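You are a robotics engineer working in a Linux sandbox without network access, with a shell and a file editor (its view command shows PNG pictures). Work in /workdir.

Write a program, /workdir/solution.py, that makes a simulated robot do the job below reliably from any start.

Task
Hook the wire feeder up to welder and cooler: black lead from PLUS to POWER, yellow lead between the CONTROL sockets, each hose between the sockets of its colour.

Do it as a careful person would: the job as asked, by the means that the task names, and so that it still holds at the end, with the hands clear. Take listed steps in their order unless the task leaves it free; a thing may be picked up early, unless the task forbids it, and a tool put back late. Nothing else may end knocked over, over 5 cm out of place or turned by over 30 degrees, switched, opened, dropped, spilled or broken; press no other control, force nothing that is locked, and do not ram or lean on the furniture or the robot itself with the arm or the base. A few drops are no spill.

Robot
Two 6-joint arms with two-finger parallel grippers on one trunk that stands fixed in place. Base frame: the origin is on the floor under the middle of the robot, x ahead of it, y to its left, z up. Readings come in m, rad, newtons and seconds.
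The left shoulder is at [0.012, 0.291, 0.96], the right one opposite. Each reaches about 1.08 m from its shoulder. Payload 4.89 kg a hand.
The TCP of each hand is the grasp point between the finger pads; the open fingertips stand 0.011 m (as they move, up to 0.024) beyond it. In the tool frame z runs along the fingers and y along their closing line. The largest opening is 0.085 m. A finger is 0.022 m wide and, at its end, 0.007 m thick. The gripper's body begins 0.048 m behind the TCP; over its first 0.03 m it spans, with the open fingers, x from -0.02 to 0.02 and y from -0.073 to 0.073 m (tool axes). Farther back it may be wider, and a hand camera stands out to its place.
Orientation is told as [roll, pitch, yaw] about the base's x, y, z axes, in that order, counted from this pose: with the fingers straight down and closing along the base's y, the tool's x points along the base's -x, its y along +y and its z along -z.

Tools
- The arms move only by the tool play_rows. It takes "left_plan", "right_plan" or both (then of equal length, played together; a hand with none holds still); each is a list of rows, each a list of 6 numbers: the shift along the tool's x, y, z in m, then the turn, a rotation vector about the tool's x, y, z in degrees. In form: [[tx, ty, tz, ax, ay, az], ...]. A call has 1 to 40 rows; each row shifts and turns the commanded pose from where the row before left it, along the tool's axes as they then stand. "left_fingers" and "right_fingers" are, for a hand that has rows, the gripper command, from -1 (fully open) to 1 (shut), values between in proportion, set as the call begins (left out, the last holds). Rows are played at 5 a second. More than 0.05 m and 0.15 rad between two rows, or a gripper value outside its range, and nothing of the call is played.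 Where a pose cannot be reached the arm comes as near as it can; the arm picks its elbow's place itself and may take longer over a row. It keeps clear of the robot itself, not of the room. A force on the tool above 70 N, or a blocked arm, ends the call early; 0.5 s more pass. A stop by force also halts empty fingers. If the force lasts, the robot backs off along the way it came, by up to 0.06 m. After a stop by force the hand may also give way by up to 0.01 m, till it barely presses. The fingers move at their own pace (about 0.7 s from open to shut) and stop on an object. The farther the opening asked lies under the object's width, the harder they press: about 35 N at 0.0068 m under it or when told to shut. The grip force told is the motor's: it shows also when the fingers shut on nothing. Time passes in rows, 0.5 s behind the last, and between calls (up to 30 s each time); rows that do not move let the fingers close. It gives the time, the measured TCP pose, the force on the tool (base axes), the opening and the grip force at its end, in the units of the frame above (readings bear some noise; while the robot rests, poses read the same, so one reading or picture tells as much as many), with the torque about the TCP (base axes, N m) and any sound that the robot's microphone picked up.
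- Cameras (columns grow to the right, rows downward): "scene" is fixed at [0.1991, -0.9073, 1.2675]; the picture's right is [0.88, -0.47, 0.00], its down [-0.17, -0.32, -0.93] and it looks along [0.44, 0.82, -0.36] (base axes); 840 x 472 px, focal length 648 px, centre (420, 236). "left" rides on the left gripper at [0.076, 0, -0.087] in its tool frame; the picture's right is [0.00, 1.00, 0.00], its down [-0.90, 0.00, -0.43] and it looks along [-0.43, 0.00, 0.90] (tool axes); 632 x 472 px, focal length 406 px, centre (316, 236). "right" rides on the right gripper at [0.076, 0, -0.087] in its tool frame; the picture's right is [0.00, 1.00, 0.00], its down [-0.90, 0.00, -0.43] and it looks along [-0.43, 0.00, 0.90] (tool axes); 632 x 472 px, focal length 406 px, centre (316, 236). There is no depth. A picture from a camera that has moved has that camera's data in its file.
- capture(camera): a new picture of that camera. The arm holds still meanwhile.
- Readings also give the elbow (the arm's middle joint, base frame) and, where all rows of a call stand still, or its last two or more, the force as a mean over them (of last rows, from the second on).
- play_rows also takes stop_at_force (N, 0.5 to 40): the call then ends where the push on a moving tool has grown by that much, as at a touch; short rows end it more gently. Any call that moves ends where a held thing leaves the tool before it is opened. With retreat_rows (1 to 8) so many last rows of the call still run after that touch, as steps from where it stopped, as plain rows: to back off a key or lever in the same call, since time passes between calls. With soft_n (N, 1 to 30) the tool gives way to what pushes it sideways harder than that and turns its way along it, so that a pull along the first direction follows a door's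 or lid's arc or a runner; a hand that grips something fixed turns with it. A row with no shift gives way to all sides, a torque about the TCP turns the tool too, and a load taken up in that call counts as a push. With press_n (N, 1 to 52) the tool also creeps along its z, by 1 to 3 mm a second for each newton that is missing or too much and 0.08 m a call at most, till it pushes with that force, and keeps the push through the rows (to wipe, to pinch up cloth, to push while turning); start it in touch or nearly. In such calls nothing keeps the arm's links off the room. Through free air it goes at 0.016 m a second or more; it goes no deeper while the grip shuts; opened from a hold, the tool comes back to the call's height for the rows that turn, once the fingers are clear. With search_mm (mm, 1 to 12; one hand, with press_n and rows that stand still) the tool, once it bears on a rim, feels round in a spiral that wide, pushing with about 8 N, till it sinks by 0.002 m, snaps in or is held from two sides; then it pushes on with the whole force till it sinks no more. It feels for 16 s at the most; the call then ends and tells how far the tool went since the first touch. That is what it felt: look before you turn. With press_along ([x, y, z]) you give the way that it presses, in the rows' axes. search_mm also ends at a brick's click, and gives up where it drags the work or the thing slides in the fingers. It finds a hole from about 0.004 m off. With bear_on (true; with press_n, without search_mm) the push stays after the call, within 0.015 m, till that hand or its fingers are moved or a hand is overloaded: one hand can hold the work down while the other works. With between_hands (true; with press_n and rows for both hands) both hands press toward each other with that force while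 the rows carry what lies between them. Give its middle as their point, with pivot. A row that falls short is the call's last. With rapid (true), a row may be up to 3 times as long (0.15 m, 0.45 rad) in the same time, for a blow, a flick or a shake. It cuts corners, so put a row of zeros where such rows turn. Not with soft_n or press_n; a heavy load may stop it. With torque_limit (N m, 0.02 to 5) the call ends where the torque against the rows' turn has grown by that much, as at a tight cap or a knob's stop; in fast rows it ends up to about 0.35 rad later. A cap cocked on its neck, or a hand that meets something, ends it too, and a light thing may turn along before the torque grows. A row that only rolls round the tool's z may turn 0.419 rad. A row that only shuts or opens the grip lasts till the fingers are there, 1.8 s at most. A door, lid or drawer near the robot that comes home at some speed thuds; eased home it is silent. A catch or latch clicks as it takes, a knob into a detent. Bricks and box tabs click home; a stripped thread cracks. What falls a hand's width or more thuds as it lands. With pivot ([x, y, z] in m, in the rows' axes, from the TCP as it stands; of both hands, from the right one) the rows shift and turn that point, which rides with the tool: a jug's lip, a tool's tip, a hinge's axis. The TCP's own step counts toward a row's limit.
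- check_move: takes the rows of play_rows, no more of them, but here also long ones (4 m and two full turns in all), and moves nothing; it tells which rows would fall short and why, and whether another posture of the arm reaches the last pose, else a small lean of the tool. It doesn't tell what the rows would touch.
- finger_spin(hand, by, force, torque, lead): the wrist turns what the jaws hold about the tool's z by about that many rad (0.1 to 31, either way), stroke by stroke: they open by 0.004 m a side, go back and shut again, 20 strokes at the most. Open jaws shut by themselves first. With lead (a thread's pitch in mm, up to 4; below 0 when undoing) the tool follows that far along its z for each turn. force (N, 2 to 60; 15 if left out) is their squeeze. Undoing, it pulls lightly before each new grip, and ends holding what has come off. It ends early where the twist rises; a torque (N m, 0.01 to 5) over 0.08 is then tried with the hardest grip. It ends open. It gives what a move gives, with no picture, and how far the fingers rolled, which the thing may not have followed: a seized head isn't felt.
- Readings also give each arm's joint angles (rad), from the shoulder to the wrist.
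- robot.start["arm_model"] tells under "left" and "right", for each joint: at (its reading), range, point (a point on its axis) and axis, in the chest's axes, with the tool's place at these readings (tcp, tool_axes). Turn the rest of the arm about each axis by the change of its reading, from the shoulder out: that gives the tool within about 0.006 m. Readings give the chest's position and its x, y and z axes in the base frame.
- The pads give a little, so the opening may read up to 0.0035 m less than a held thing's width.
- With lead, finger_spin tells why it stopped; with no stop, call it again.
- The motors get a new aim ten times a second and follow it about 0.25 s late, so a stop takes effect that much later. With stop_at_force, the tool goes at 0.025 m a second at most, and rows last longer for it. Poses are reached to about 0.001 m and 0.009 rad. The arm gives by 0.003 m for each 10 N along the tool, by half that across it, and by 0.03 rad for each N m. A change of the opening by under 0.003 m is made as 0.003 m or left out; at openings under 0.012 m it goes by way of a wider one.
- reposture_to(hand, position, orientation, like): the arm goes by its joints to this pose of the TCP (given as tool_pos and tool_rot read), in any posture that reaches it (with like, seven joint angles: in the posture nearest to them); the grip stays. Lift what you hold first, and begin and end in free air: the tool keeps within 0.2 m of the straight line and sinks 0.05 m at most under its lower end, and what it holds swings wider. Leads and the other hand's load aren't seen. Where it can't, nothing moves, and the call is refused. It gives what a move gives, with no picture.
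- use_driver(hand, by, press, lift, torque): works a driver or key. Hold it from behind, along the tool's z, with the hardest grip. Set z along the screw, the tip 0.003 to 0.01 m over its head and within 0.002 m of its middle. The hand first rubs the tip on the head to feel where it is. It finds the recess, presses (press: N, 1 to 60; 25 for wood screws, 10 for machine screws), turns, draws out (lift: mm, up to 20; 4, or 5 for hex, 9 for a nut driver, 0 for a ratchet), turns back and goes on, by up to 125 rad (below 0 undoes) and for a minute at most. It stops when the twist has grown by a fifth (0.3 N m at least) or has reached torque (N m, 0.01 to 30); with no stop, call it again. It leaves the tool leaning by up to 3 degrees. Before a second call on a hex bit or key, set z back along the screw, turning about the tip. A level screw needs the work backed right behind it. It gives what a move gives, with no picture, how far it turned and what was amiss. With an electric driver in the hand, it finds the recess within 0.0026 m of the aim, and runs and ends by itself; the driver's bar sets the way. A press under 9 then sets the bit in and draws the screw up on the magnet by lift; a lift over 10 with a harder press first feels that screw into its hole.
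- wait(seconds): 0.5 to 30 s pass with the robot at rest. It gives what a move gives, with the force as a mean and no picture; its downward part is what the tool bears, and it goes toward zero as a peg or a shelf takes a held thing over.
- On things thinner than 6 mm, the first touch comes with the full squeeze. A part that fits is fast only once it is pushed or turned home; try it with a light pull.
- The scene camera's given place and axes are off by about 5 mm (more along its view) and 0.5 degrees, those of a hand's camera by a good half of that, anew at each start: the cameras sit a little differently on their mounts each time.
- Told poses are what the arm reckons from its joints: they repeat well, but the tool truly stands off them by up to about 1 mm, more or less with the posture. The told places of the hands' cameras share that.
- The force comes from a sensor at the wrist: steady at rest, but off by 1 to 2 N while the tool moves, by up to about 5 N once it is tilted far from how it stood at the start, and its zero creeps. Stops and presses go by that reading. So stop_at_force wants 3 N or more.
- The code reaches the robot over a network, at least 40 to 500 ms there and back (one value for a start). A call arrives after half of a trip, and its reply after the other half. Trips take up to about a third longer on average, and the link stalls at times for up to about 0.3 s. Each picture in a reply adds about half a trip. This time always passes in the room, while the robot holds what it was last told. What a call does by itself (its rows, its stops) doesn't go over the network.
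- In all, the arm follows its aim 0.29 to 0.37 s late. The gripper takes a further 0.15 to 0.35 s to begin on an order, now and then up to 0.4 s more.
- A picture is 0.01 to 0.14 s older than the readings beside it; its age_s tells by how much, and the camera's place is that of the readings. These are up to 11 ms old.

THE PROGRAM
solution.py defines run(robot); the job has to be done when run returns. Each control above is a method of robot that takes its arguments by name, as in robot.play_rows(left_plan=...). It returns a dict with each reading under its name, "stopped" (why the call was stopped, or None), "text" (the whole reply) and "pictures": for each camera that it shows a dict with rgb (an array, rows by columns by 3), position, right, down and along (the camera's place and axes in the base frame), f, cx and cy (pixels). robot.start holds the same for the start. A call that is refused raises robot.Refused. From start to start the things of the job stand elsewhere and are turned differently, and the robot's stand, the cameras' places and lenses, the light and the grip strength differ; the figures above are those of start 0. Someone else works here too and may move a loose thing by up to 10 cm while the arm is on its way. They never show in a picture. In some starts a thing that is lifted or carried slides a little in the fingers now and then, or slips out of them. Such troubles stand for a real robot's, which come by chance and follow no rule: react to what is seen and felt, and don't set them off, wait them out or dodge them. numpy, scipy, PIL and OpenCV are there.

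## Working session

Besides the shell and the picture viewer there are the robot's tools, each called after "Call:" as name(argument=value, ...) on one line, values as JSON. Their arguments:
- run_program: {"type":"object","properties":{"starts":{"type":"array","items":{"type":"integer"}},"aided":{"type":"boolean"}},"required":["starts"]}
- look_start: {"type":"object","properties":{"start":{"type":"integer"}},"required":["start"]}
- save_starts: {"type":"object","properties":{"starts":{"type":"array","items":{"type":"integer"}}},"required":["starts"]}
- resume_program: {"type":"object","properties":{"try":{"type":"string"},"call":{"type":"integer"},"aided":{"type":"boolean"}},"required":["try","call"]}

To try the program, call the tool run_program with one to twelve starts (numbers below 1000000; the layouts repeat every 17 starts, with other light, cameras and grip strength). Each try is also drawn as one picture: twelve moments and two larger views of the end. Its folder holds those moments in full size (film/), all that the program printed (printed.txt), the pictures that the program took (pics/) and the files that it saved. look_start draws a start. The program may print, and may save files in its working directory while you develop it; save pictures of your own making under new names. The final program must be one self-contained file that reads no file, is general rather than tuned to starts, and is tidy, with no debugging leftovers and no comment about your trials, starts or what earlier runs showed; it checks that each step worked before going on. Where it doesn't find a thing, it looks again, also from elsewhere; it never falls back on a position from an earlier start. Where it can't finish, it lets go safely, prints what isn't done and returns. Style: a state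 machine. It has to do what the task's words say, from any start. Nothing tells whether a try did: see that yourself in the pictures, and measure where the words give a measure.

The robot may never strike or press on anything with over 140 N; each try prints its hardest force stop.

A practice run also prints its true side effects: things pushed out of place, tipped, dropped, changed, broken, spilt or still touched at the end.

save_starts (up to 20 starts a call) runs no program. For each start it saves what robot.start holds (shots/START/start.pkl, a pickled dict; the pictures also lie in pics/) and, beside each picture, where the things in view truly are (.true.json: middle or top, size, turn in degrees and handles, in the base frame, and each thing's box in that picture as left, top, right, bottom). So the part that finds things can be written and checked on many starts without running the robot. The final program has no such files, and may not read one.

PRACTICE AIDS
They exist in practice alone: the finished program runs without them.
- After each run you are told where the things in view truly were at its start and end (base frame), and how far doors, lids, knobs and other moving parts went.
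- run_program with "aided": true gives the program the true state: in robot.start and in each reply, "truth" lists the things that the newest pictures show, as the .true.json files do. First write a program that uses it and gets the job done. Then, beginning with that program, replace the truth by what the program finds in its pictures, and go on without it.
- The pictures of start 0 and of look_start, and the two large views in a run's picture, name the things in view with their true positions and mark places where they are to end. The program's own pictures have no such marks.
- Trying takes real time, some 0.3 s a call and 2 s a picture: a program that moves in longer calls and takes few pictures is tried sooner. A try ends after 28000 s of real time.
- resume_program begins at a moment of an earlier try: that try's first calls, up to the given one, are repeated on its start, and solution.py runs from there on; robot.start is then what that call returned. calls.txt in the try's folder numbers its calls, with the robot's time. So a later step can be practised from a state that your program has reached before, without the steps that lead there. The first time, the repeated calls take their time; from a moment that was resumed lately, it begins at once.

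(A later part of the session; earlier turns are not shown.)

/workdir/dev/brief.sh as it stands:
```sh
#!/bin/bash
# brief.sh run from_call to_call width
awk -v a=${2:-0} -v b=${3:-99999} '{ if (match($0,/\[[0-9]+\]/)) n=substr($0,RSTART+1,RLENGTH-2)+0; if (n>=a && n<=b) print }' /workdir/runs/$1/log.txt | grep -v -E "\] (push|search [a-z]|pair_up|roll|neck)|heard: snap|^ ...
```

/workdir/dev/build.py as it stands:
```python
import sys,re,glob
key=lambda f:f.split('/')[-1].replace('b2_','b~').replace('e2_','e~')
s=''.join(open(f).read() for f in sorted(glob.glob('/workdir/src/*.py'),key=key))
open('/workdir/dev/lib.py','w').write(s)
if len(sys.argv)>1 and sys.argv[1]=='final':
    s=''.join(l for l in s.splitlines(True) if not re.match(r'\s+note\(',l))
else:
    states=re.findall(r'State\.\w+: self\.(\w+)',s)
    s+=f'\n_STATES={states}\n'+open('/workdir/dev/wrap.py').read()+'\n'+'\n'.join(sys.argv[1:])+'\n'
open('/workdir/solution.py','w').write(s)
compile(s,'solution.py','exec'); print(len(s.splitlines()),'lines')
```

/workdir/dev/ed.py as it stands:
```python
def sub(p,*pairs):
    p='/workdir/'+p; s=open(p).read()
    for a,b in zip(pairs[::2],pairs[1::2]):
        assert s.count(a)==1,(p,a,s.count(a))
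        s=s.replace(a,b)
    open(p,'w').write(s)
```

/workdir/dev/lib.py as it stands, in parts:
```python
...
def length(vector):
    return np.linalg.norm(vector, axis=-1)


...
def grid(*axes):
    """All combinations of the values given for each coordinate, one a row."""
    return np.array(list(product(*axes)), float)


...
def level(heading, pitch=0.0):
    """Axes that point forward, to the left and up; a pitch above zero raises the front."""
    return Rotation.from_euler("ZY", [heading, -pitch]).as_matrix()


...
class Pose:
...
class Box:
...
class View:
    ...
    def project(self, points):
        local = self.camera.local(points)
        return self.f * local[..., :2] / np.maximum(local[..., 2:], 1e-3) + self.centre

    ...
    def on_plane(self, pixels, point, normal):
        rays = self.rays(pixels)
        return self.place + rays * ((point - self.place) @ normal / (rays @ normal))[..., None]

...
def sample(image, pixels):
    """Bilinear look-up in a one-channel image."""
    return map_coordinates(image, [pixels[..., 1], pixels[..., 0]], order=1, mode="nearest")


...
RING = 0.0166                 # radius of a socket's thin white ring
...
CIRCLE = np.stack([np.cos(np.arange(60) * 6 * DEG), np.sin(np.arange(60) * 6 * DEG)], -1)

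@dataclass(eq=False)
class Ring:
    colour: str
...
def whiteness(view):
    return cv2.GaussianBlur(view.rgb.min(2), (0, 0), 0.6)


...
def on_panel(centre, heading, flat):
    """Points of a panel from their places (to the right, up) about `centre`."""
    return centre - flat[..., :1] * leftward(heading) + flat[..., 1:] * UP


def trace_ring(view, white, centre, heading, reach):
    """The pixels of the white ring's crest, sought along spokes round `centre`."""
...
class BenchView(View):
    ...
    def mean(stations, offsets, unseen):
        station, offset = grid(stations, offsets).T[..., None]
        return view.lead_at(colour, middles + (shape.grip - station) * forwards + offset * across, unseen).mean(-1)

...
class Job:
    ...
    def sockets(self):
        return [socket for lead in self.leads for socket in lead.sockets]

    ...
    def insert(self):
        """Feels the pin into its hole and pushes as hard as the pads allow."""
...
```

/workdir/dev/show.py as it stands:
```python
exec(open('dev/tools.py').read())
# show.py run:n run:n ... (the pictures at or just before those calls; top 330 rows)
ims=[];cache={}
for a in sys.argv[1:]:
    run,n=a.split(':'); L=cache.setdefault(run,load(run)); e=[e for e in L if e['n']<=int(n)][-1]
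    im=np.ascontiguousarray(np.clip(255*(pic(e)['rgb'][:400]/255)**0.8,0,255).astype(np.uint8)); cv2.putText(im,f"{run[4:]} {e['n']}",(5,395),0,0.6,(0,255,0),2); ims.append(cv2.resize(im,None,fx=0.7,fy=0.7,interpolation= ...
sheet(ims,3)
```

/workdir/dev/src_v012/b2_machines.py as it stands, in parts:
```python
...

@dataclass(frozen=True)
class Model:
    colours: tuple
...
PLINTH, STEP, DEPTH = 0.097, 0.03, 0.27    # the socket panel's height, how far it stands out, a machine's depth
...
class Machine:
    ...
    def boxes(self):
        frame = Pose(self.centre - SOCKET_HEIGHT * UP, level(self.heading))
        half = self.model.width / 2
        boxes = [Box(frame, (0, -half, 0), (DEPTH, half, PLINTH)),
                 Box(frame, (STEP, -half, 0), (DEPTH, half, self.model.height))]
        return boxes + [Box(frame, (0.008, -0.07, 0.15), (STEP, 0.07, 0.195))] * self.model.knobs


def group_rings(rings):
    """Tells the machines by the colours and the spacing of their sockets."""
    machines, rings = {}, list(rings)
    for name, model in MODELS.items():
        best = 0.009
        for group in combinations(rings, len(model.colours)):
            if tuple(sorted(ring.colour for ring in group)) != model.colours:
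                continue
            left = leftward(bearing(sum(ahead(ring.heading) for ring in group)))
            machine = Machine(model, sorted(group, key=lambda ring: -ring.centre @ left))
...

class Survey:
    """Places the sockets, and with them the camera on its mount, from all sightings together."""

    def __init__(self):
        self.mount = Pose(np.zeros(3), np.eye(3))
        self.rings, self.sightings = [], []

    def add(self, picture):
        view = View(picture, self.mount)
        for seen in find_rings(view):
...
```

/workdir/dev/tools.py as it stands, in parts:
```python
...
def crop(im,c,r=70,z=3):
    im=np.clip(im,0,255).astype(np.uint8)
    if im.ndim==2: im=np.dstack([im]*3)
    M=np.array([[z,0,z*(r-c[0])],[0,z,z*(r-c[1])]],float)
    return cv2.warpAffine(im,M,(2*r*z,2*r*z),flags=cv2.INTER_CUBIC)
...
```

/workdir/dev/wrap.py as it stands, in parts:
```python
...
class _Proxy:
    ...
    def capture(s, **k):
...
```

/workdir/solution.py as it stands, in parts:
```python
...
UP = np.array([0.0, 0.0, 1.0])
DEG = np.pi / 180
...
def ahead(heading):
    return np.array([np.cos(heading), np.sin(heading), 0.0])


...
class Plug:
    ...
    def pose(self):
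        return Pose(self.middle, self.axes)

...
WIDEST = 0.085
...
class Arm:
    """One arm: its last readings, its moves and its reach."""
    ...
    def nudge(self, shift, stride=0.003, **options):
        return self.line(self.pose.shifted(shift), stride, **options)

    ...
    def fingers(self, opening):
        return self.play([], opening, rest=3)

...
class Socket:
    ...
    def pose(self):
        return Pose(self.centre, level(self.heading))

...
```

Call:
resume_program(try="012_start46", call=293, aided=true)

```text
start 46: the program ran to its end; ended at 632 s after 41 calls; force stops 0; side effects: none; picture: runs/013_start46/film.png
truly, at the start (base frame, m): black lead middle [0.477, -0.119, 0.746]; black plug middle [0.543, -0.009, 0.75], turned -59.0 degrees; black plug middle [0.605, -0.112, 0.75], turned -59.0 degrees; yellow lead middle [0.68, -0.239, 0.744]; yellow plug middle [0.736, -0.125, 0.749], turned -55.0 degrees; yellow plug middle [0.805, -0.224, 0.749], turned -55.0 degrees; blue hose middle [0.727, -0.29, 0.747]; blue plug middle [0.777, -0.173, 0.748], turned -51.0 degrees; blue plug middle [0.852, -0.266, 0.748], turned -51.0 degrees; red hose middle [0.862, -0.419, 0.745]; red plug middle [0.938, -0.316, 0.748], turned -65.0 degrees; red plug middle [0.989, -0.425, 0.748], turned -65.0 degrees; welder middle [0.721, 0.173, 0.891], turned -41.0 degrees
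truly, at the end (base frame, m): black lead middle [0.597, -0.073, 0.771]; black plug middle [0.62, 0.057, 0.786], turned -41.0 degrees; black plug middle [0.729, -0.045, 0.785], turned -49.0 degrees; yellow lead middle [0.639, -0.111, 0.774]; yellow plug middle [0.67, 0.017, 0.785], turned -41.0 degrees; yellow plug middle [0.767, -0.086, 0.786], turned -50.0 degrees; blue hose middle [0.704, -0.374, 0.744]; blue plug middle [0.803, -0.301, 0.748], turned -80.0 degrees; blue plug middle [0.822, -0.382, 0.748], turned -66.0 degrees; red hose middle [0.834, -0.31, 0.774]; red plug middle [0.844, -0.169, 0.786], turned -47.0 degrees; red plug middle [0.981, -0.307, 0.786], turned -49.0 degrees; water cooler middle [1.063, -0.179, 0.881], turned -48.0 degrees; yellow clamp bar middle [1.042, -0.498, 0.746], turned 45.0 degrees; wire feeder middle [0.9, -0.008, 0.808], turned -49.0 degrees; yellow clamp bar middle [1.082, -0.538, 0.746], turned 45.0 degrees
start [ 791.4 -302.5  767.8] [-0.8  0.6  1.4] 16.0 None {'wire feeder': ([900.0, -8.0], -49.0), 'water cooler': ([1063.0, -179.0], -48.0)}
lift [ 771.5 -304.   833.7] [ 3.8  5.9 -1.4] 16.0 stopped in row 16 (right hand): the forc {'wire feeder': ([900.0, -8.0], -49.0), 'water cooler': ([1063.0, -179.0], -48.0)}
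down1 [ 774.7 -307.4  815.7] [1.4 2.2 0.4] 16.0 None {'wire feeder': ([900.0, -8.0], -49.0), 'water cooler': ([1063.0, -179.0], -48.0)}
down2 [ 790.9 -303.3  768.1] [-1.2  0.6  1.4] 16.0 None {'wire feeder': ([900.0, -8.0], -49.0), 'water cooler': ([1063.0, -179.0], -48.0)}
open [ 790.9 -303.4  768.1] [-1.2  0.6  1.8] 27.7 None {'wire feeder': ([900.0, -8.0], -49.0), 'water cooler': ([1063.0, -179.0], -48.0)}
back [ 785.3 -304.3  786.9] [-0.7  0.2  0.9] 27.7 None {'wire feeder': ([900.0, -8.0], -49.0), 'water cooler': ([1063.0, -179.0], -48.0)}
back [ 779.  -306.   805.6] [-0.5  0.8  0.7] 27.7 None {'wire feeder': ([900.0, -8.0], -49.0), 'water cooler': ([1063.0, -179.0], -48.0)}
back [ 773.  -306.7  824.8] [-0.9  0.3  1.1] 27.7 None {'wire feeder': ([900.0, -8.0], -49.0), 'water cooler': ([1063.0, -179.0], -48.0)}
back [ 767.  -308.2  844.1] [-0.9  0.8  1. ] 27.7 None {'water cooler': ([1063.0, -179.0], -48.0), 'wire feeder': ([900.0, -8.0], -49.0)}
wide [ 767.2 -308.1  844.2] [-0.7  0.7  0.9] 84.8 None {'water cooler': ([1063.0, -179.0], -48.0), 'wire feeder': ([900.0, -8.0], -49.0)}
up [ 756.1 -318.9  868.5] [-0.2  0.5  0.9] 84.8 None {'water cooler': ([1063.0, -179.0], -48.0), 'wire feeder': ([900.0, -8.0], -49.0)}
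up [ 745.9 -329.5  893.9] [-0.7  0.3  0.9] 84.8 None {'water cooler': ([1063.0, -179.0], -48.0), 'wire feeder': ([900.0, -8.0], -49.0)}
up [ 734.7 -340.2  919.2] [-0.5  0.8  0.7] 84.8 None {'water cooler': ([1063.0, -179.0], -48.0), 'wire feeder': ([900.0, -8.0], -49.0)}
up [ 724.8 -350.8  943.7] [-0.9  0.6  1.1] 84.8 None {'water cooler': ([1063.0, -179.0], -48.0), 'wire feeder': ([900.0, -8.0], -49.0)}
```

```bash
cd /workdir && cat > /tmp/probe.py <<'EOF'

def run(robot):
    arm = Arm(robot, "right")
    import builtins
    P = builtins.print
    P(robot.start['text'][:600])
    def look(tag):
        r = robot.capture(camera="right"); s = robot.capture(camera="scene")
        T = {t['name']: (np.round(np.array(t['centre'][:2]) * 1e3).tolist(), t['yaw']) for t in (r['truth'] or []) + (s['truth'] or []) if t['name'] in ('wire feeder', 'water cooler')}
        P(tag, np.round(arm.pose.place * 1e3, 1), np.round(arm.force, 1), round(arm.opening * 1e3, 1), str(arm.stopped)[:40], T)
    look('start')
    arm.fingers(WIDEST); look('wide')
    for k in range(4):
        arm.nudge(0.015 * UP - 0.01 * ahead(45 * DEG), 0.012); look('up')
EOF
python3 dev/build.py final >/dev/null && cat /tmp/probe.py >> solution.py
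```

```text
(no output)
```

Call:
resume_program(try="012_start46", call=298, aided=true)

```text
start 46: the program ran to its end; ended at 624 s after 17 calls; force stops 1, the hardest at 71 N; side effects: set red hose is still touched; picture: runs/014_start46/film.png
truly, at the start (base frame, m): black lead middle [0.477, -0.119, 0.746]; black plug middle [0.543, -0.009, 0.75], turned -59.0 degrees; black plug middle [0.605, -0.112, 0.75], turned -59.0 degrees; yellow lead middle [0.68, -0.239, 0.744]; yellow plug middle [0.736, -0.125, 0.749], turned -55.0 degrees; yellow plug middle [0.805, -0.224, 0.749], turned -55.0 degrees; blue hose middle [0.727, -0.29, 0.747]; blue plug middle [0.777, -0.173, 0.748], turned -51.0 degrees; blue plug middle [0.852, -0.266, 0.748], turned -51.0 degrees; red hose middle [0.862, -0.419, 0.745]; red plug middle [0.938, -0.316, 0.748], turned -65.0 degrees; red plug middle [0.989, -0.425, 0.748], turned -65.0 degrees; welder middle [0.721, 0.173, 0.891], turned -41.0 degrees
truly, at the end (base frame, m): black lead middle [0.589, -0.071, 0.77]; black plug middle [0.62, 0.057, 0.786], turned -41.0 degrees; black plug middle [0.718, -0.045, 0.785], turned -52.0 degrees; yellow lead middle [0.629, -0.109, 0.773]; yellow plug middle [0.67, 0.017, 0.785], turned -41.0 degrees; yellow plug middle [0.753, -0.088, 0.786], turned -53.0 degrees; blue hose middle [0.703, -0.376, 0.744]; blue plug middle [0.8, -0.304, 0.748], turned -80.0 degrees; blue plug middle [0.822, -0.382, 0.748], turned -66.0 degrees; red hose middle [0.817, -0.306, 0.822]; red plug middle [0.825, -0.176, 0.787], turned -49.0 degrees; red plug middle [0.966, -0.299, 0.787], turned -55.0 degrees; wire feeder middle [0.89, -0.017, 0.808], turned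 -52.0 degrees; water cooler middle [1.058, -0.176, 0.881], turned -52.0 degrees; yellow clamp bar middle [1.042, -0.498, 0.746], turned 45.0 degrees; yellow clamp bar middle [1.082, -0.538, 0.746], turned 45.0 degrees
clock: 611.3
left_tool_pos: [0.3511, 0.4202, 1.1771]
left_tool_rot: [0.0, 0.0, 0.0]
left_force: [0.1, -0.3, 0.6]
left_ft_torque: [0.05, 0.01, 0.0]
left_opening: 0.0851
left_finger_force: 0.0
left_joint angles: [-0.48, -0.55, 0.0, 1.871, 1.321, 1.571, -0.48]
left_elbow: [-0.134, 0.3111, 1.3222]
right_tool_pos: [0.7692, -0.3042, 0.839]
right_tool_rot: [-0.007, -0.314, 0.201]
right_force: [17.2, 18.2, -9.4]
right_ft_torque: [-0.05, -0.33, -0.45]
right_opening: 0.0283
right_finger_force: 0.0
right_joint angles: [-0.051, 0.62, 0.0, 1.702, 2.627, 1.499, -0.239]
right_elbow: [0.3071, -0.4247, 1.306]

start [ 769.2 -304.2  839. ] [17.2 18.2 -9.4] 28.3 None {'wire feeder': ([900.0, -8.0], -49.0), 'water cooler': ([1063.0, -179.0], -48.0)}
wide [ 775.6 -299.8  834.8] [11.1  6.6 -3.9] 84.3 None {'wire feeder': ([900.0, -8.0], -49.0), 'water cooler': ([1063.0, -179.0], -48.0)}
up [ 771.2 -306.4  847.7] [ 52.4  31.6 -24.9] 77.3 None {'water cooler': ([1063.0, -179.0], -48.0), 'wire feeder': ([900.0, -8.0], -49.0)}
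up [ 769.1 -307.9  850. ] [ 2.1  3.3 -1. ] 86.0 stopped in row 2 (right hand): the force {'wire feeder': ([890.0, -17.0], -52.0), 'water cooler': ([1058.0, -176.0], -52.0)}
up [ 764.1 -311.   863.7] [ 9.5 11.1 -6.3] 74.8 None {'wire feeder': ([890.0, -17.0], -52.0), 'water cooler': ([1058.0, -176.0], -52.0)}
up [ 760.6 -312.7  874. ] [ 25.   22.9 -17.2] 72.0 None {'wire feeder': ([890.0, -17.0], -52.0), 'water cooler': ([1058.0, -176.0], -52.0)}
```

```bash
cd /workdir && ls runs/014_start46/pics | grep png | head -20; python3 - <<'EOF'
from PIL import Image
import glob
fs=sorted(glob.glob('/workdir/runs/014_start46/pics/*.png'))
r=[f for f in fs if 'right' in f]; s=[f for f in fs if 'scene' in f]
W=Image.new('RGB',(1896,944))
for k,i in enumerate((-6,-5,-1)):
    W.paste(Image.open(r[i]),(632*k,0))
    W.paste(Image.open(s[i]).crop((340,150,656,386)).resize((632,472),Image.LANCZOS),(632*k,472))
W.resize((1420,708)).save('/workdir/view/a.png')
EOF
```

```text
348_right.png
349_scene.png
351_right.png
352_scene.png
354_right.png
355_scene.png
357_right.png
358_scene.png
360_right.png
361_scene.png
363_right.png
364_scene.png
```

View /workdir/view/a.png

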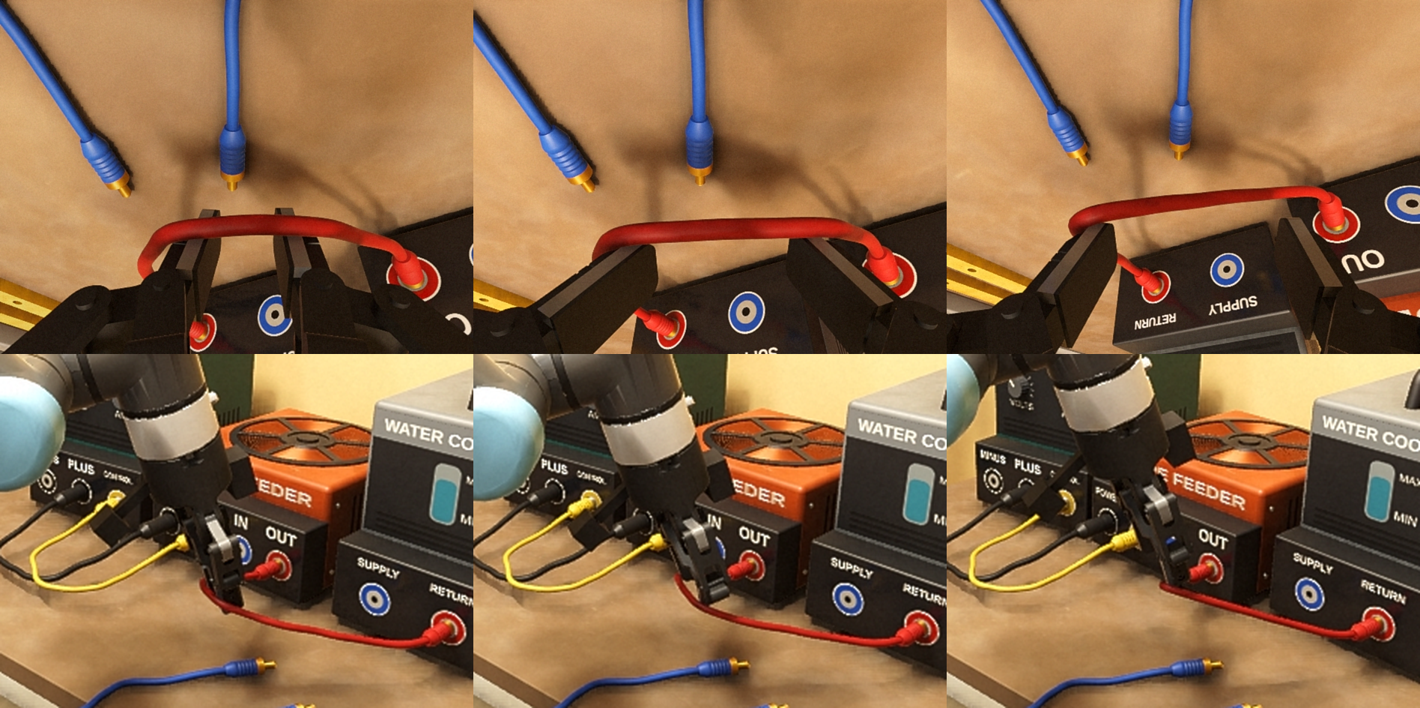

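```bash
cd /workdir && for s in 44 39 49 50; do echo "== $s"; grep -n -B7 -A1 -E "^(black|yellow|red|blue) (lead|hose): " runs/012_start$s/log.txt | grep -v -E "push|pair_up|^--|\] search [a-z]|roll|\] t=|likeness" | sed -E 's/^[0-9]+[-:] *//; s/, /,/g' | cut -c1-130 | head -42; done
```

```text
== 44
black lead: not yet latched at welder PLUS
[140] cable grip open 18 lean 6 clutter 0.02 76.0
[147] touch True -1.3
[149] opening 6.4
[149] drag 1000.0 [-94.2,-132.2] [-20.0,60.0,0.0] 463.6
[151] stop: stopped in row 5 (right hand): the force on the tool changed by as muc heard: None 
yellow lead: the plug had to be drawn out
[161] plug_grip grip open 31 lean 18 clutter 1.00
[165] cable grip open 18 lean 22 clutter 0.00 150.8
[170] touch True -1.2
[172] opening 4.8
[172] drag 0.0 [-96.2,-132.9] [60.0,160.0,0.0] 528.3
yellow lead: the plug had to be drawn out
[224] plug_grip grip open 25 lean 18 clutter 0.24
[228] cable grip open 18 lean 22 clutter 0.01 83.3
[235] touch True -1.1
[241] opening 5.2
yellow lead: the fingers did not close on the plug alone
[250] plug_grip grip open 25 lean 28 clutter 0.10
[254] cable grip open 12 lean 22 clutter 0.02 64.0
[260] touch True -1.1
[265] opening 5.2
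yellow lead: the fingers did not close on the plug alone
[274] plug_grip grip open 25 lean 18 clutter 0.22
[278] cable grip open 18 lean 6 clutter 0.03 56.6
[285] touch True -1.1
[289] opening 5.6
yellow lead: the fingers did not close on the plug alone
[407] plug_grip grip open 28 lean 18 clutter 1.00
[411] cable grip open 19 lean 6 clutter 0.00 45.8
[415] touch True -1.3
[417] opening 6.0
[417] drag 1000.0 [-31.1,16.7] [-70.0,-40.0,0.0] 70.9
blue hose: the plug had to be drawn out
== 39
blue hose: not yet latched at feeder IN
[324] plug_grip grip open 28 lean 18 clutter 0.01
[329] touch True 0.0
[331] opening 15.6
[332] stop: stopped in row 7 (right hand): the held thing left the tool; the comma heard: None 
blue hose: the plug slipped from the fingers
== 49
[144] plug_grip grip open 25 lean 28 clutter 0.00
[151] touch True 4.1
yellow lead: a finger landed on something
[159] plug_grip grip open 25 lean 28 clutter 1.00
[163] cable grip open 18 lean 6 clutter 0.00 47.1
[170] touch True -0.3
[172] opening 4.8
[172] drag 1000.0 [-46.8,11.2] [-150.0,10.0,0.0] 210.5
yellow lead: the plug had to be drawn out
red hose: not yet latched at feeder OUT
blue hose: the pin did not go in
blue hose: not yet latched at feeder IN
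blue hose: not yet latched at feeder IN
== 50
[121] plug_grip grip open 31 lean 18 clutter 0.00
[127] touch True -1.3
[129] opening 18.7
[130] stop: stopped in row 15 (right hand): the force on the tool changed by as mu heard: None 
yellow lead: the lead caught on something
[141] plug_grip grip open 31 lean 18 clutter 1.00
[145] cable grip open 18 lean 22 clutter 0.00 54.5
[151] touch True -1.4
[153] opening 5.0
[153] drag 1000.0 [-149.2,-37.6] [20.0,140.0,0.0] 442.6
yellow lead: the plug had to be drawn out
```

```bash
cd /workdir && python3 dev/show.py 012_start44:140 012_start44:165 012_start44:224 012_start44:228 012_start44:250 012_start44:254 012_start44:274 012_start44:278 012_start44:299; dev/brief.sh 012_start44 215 312 130; echo; awk '{ if (match($0,/\[[0-9]+\]/)) n=substr($0,RSTART+1,RLENGTH-2)+0; if (n>=330 && n<=450) print }' runs/012_start49/log.txt | grep -v -E "pair_up|likeness|search [a-z]" | sed -E 's/, /,/g; s/^ +//' | cut -c1-150 | head -70
```

```text
[224] likeness 1.0 yellow sc 0.98 at [-171,51,9] f.CONTROL h -67 p -0
[224] plug_grip grip open 25 lean 18 clutter 0.24
[228] cable grip open 18 lean 22 clutter 0.01 83.3
[235] touch True -1.1
[241] opening 5.2
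yellow lead: the fingers did not close on the plug alone
[250] likeness 1.0 yellow sc 0.95 at [-160,16,9] f.CONTROL h -63 p 0
[250] plug_grip grip open 25 lean 28 clutter 0.10
[254] cable grip open 12 lean 22 clutter 0.02 64.0
[260] touch True -1.1
[265] opening 5.2
yellow lead: the fingers did not close on the plug alone
[274] likeness 1.0 yellow sc 0.96 at [-144,-16,9] f.CONTROL h -61 p -0
[274] plug_grip grip open 25 lean 18 clutter 0.22
[278] cable grip open 18 lean 6 clutter 0.03 56.6
[285] touch True -1.1
[289] opening 5.6
yellow lead: the fingers did not close on the plug alone
[298] likeness 1.0 yellow sc 0.98 at [-127,-48,9] f.CONTROL h -60 p 0
[298] plug_grip grip open 25 lean 18 clutter 0.06
[305] touch True 0.8
[307] opening 18.9
[310] hold sc 0.31 d [-0.3,-0.7,-0.8] dp -0.5

[332] push 2.4 [2.3,0.3,0.0] [0.5,0.9]
[333] push 4.2 [5.7,1.1,-1.2] [-0.0,-0.3]
[334] push 5.0 [7.6,0.6,0.0] [0.1,-0.2]
[335] push 5.5 [9.4,0.5,-0.0] [0.0,-0.3]
[336] push 5.6 [10.5,0.4,-0.2] [0.0,-0.3]
[337] push 6.9 [17.7,-0.7,-1.3] [-0.2,-0.5]
[338] push 6.8 [20.5,0.7,-1.8] [-0.1,-0.4]
blue hose: the pin did not go in
[339] t=618 insert -> CARRY
[341] t=624 carry -> AIM
[342] hold sc 0.58 d [-2.5,-0.2,-3.6] dp 0.1 err [-2.2,-1.1,2.5] h -0.6 p 8.0 sc 0.91 d [0.4,-0.3,-6.6] dp 10.6 err [0.3,-1.2,-0.8] h -0.5 p 8.0
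[342] roll [43.4,18.4,0.0] -1.0 [55.9,32.9,11.1]
[347] t=633 aim -> INSERT
[350] push 2.6 [3.1,0.5,-1.1] [-0.0,0.6]
[351] push 4.4 [5.0,0.4,-1.5] [-0.2,0.1]
[352] push 5.0 [8.2,-0.3,-0.8] [-0.3,-0.4]
[353] push 5.6 [9.3,-0.3,-0.1] [-0.4,-0.5]
[354] push 5.5 [11.2,-0.6,-0.5] [-0.4,-0.5]
[355] push 5.8 [20.4,0.2,-1.5] [-0.2,-0.3]
[356] push 6.0 [28.5,-1.6,-3.1] [-0.2,-0.4]
[357] push 8.0 [29.4,-1.3,-3.1] [-0.4,0.4]
[358] push 17.0 [14.3,0.6,-10.4] [-0.0,8.3]
[359] push 16.7 [-0.9,0.7,-7.3] [-0.0,7.9]
blue hose: not yet latched at feeder IN
[361] t=657 insert -> CHOOSE
[366] socket feeder IN -9.5 blue sc 1.00 at [-27,1,37] f.IN h -1 p 13 err [-0.7,-0.7,0.8] h -0.6 p 17.0
[366] t=665 check -> PRESS
[373] touch False 0.2
[374] neck 5.6
[377] push 6.1 [3.6,0.5,-0.1] [0.3,-0.9]
[378] push 9.3 [4.7,0.4,-0.7] [-0.5,-0.4]
[379] push 9.5 [12.7,0.2,-0.5] [-0.4,-0.7]
[380] push 9.7 [21.8,1.1,-2.0] [-0.4,-0.8]
[381] push 9.8 [30.2,-0.6,-3.6] [-0.2,-0.8]
[382] push 10.1 [39.8,-0.4,-2.4] [-0.3,-0.9]
[383] push 10.2 [46.3,-0.5,-3.3] [-0.4,-0.9]
[384] push 10.9 [8.4,0.7,1.1] [0.4,0.5]
[385] push 10.7 [1.8,0.6,0.3] [0.9,1.3]
blue hose: not yet latched at feeder IN
[387] t=703 press -> CHOOSE
[392] socket feeder IN -4.9 blue sc 1.00 at [-23,1,44] f.IN h -1 p 3 err [-0.4,-0.1,0.8] h 0.3 p 4.0
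[392] t=712 check -> PRESS
[397] touch False 0.1
[398] neck 5.6
[401] push 9.3 [7.8,-0.4,0.6] [0.0,-1.7]
[402] push 9.7 [16.2,-1.1,1.3] [-0.4,-2.0]
[403] stop: None heard: snap 
[403] push 13.9 [15.1,-0.7,1.7] [-0.4,-0.6]
[404] push 13.8 [1.6,-0.1,1.8] [0.1,0.2]
[406] t=737 press -> CHOOSE
[413] plug_grip grip open 28 lean 18 clutter 0.00
[413] t=748 find -> DESCEND
[417] touch True -0.1
[418] t=758 descend -> GRIP
[419] opening 15.5
[419] t=760 take -> CARRY
[421] t=766 carry -> AIM
[422] hold sc 0.97 d [-0.5,0.2,-0.9] dp 0.2 err [-0.4,-0.9,0.8] h -0.0 p 0.0 sc 1.00 d [1.1,0.2,-2.1] dp 2.2 err [1.2,-0.9,-0.4] h -0.0 p 0.0
[422] roll [40.3,18.3,8.0] -0.8 [52.8,25.7,11.4]
[424] t=772 aim -> INSERT
[427] push 2.1 [3.5,-0.8,-1.2] [-0.4,0.7]
[428] push 4.2 [6.0,-1.0,-2.0] [-0.0,1.4]
[429] push 4.4 [8.2,-1.3,-2.5] [-0.0,1.4]
[430] push 5.2 [9.7,-1.6,-1.7] [-0.1,1.3]
[431] push 7.2 [4.9,-0.6,-0.9] [-0.1,1.4]
[432] push 8.0 [7.6,0.6,-0.7] [0.0,1.5]
[433] push 8.5 [11.1,-0.9,-0.3] [-0.1,1.6]
[434] push 9.4 [18.0,-1.4,-2.0] [-0.3,1.7]
[435] stop: None heard: snap 
[435] push 13.6 [15.9,-0.3,-1.8] [0.0,1.8]
```

View /workdir/view/a.png

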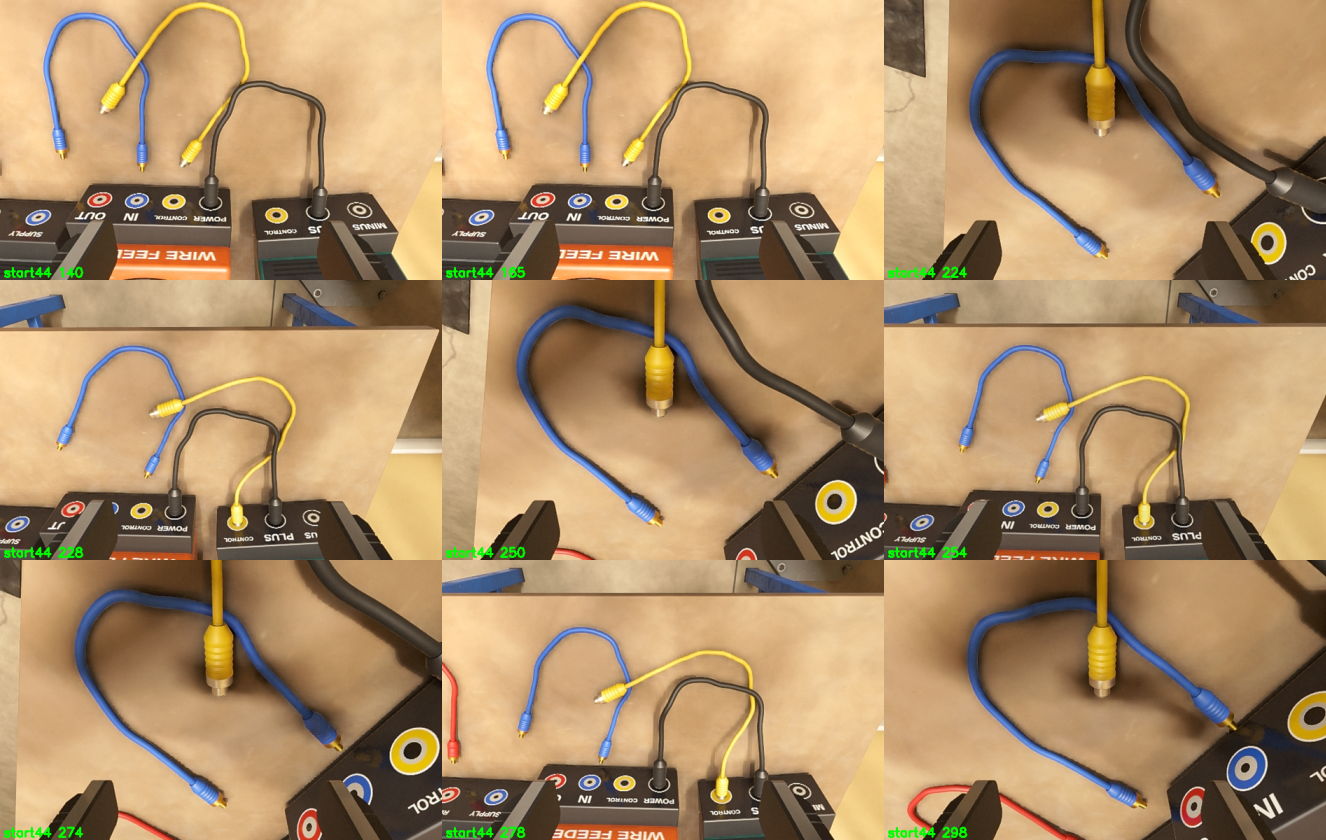

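```bash
cd /workdir && cat > /tmp/e2.py <<'EOF'
import sys; sys.path.insert(0,'/workdir/dev')
from ed import sub
sub('src/b2_machines.py',
"""@dataclass
class Machine:""","""@dataclass(eq=False)
class Machine:""",
"""        return boxes + [Box(frame, (0.008, -0.07, 0.15), (STEP, 0.07, 0.195))] * self.model.knobs
""",
"""        return boxes + [Box(frame, (0.008, -0.07, 0.15), (STEP, 0.07, 0.195))] * self.model.knobs

    def moved(self, change):
        \"\"\"Shifted forward and left, and turned about the middle of its sockets.\"\"\"
        frame = Pose(self.centre, level(self.heading))
        move = frame @ Pose(np.r_[change[:2], 0], level(change[2])) @ frame.inverse
        rings = [Ring(ring.colour, move.points(ring.centre), ring.heading + change[2]) for ring in self.rings]
        return Machine(self.model, rings)

    def gap_to(self, other):
        return max(length(ring.centre - twin.centre) for ring, twin in zip(self.rings, other.rings))
""",
"""class Survey:
""",
'''def fit_machine(views, machine):
    """The machine moved a little, to where the white rings of its sockets show, with or without plugs
    in them; None unless every ring matches."""
    def misses(change):
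        moved = machine.moved(change)
        return [np.concatenate([length(view.on_plane(crest, ring.centre, ahead(moved.heading)) - ring.centre) - RING
                                for view, crest in zip(views, traces)]) for ring, traces in zip(moved.rings, crests)]

    def residuals(change):
        return np.concatenate(misses(change) + [0.01 * change]) / 0.0003

    whites = [whiteness(view) for view in views]
    for reach in (0.004, 0.002):
        crests = [[trace_ring(view, white, ring.centre, machine.heading, reach) for view, white in zip(views, whites)]
                  for ring in machine.rings]
        change = least_squares(residuals, np.zeros(3), loss="cauchy", x_scale=[1e-3, 1e-3, 0.01]).x
        matched = min((abs(miss) < 0.0007).sum() for miss in misses(change)) / len(views) / len(CIRCLE)
        machine = machine.moved(change)
    return machine if matched > 0.4 else None


def seek_machine(views, machine):
    """Where a machine that may have been shifted stands now; None where it doesn't show."""
    near = fit_machine(views, machine)
    if near:
        return near
    view, white = views[-1], whiteness(views[-1])
    no_line = cv2.morphologyEx(white, cv2.MORPH_TOPHAT, np.ones((5, 5))) < 0.15 * white + 4
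    gaps = np.minimum(cv2.distanceTransform(no_line.astype(np.uint8), cv2.DIST_L2, 3), 5)
    steps, turns = np.arange(-0.11, 0.11, 0.0025), np.arange(-24, 25, 2) * DEG
    shifts, costs = grid(steps, steps, [0]) @ level(machine.heading).T, []
    for turned in (machine.moved([0, 0, turn]) for turn in turns):
        points = np.concatenate([on_panel(ring.centre, turned.heading, CIRCLE[::4] * RING) for ring in turned.rings])
        costs.append(sample(gaps, view.project(points + shifts[:, None])).mean(1))
    changes = grid(steps, steps, turns)[np.argsort(np.transpose(costs).ravel())[:20]]
    fits = (fit_machine(views, machine.moved(change)) for change in changes)
    return min(filter(None, fits), key=machine.gap_to, default=None)


class Survey:
''')
EOF
python3 /tmp/e2.py && python3 dev/build.py >/dev/null; cat dev/tools.py | head -40
```

```text
import pickle,sys,time,glob,os,subprocess
os.chdir('/workdir')
_s=''.join(open(f).read() for f in sorted(glob.glob('src/*.py'),key=lambda f:f.split('/')[-1].replace('b2_','b~').replace('e2_','e~')))
exec(_s)
np.set_printoptions(suppress=True,linewidth=200)
def load(run): return pickle.load(open(f'runs/{run}/log.pkl','rb'))
def pic(e):
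    p=dict(e['picture']); p['rgb']=cv2.imdecode(p['rgb'],1); return p
def machines(e): return {n:Machine(MODELS[n],[Ring(*r) for r in rs]) for n,rs in e['machines'].items()}
def bview(e,seated=False):
    solids=[b.corners for m in machines(e).values() for b in m.boxes]
    if seated:
        for n,c,ce,h,pl in e['plugged']:
            if pl: solids.append(Box(Pose(ce,level(h)),(-0.05,-0.009,-0.009),(0,0.009,0.009)).corners)
    return BenchView(pic(e),Pose(*e['mount']),e['bench'],solids)
def true_plugs(e,colour=None):
    out=[]
    for t in e['truth'] or []:
        if 'plug' in t['name'] and (colour is None or t['name'].startswith(colour)):
            c=t['name'].split()[0]; h=(t['yaw']+90)*DEG; p=(t.get('tilt',90)-90)*DEG
            out.append(Plug(c,np.array(t['centre'])+level(h,p)[:,0]*(SHAPES[c].length/2-SHAPES[c].grip),h,p))
    return out
def crop(im,c,r=70,z=3):
    im=np.clip(im,0,255).astype(np.uint8)
    if im.ndim==2: im=np.dstack([im]*3)
    M=np.array([[z,0,z*(r-c[0])],[0,z,z*(r-c[1])]],float)
    return cv2.warpAffine(im,M,(2*r*z,2*r*z),flags=cv2.INTER_CUBIC)
def draw(im,px,c,r=70,z=3,col=(0,255,0)):
    for p in px: cv2.circle(im,tuple(np.round((p-c+r)*z).astype(int).tolist()),1,col,-1)
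    return im
def sheet(ims,cols,out='view/a.png'):
    ims=[np.clip(i,0,255).astype(np.uint8) for i in ims]; ims=[np.dstack([i]*3) if i.ndim==2 else i for i in ims]
    while len(ims)%cols: ims.append(ims[0]*0)
    cv2.imwrite(out,np.vstack([np.hstack(ims[i:i+cols]) for i in range(0,len(ims),cols)])[...,::-1])
def note(*a): pass
```

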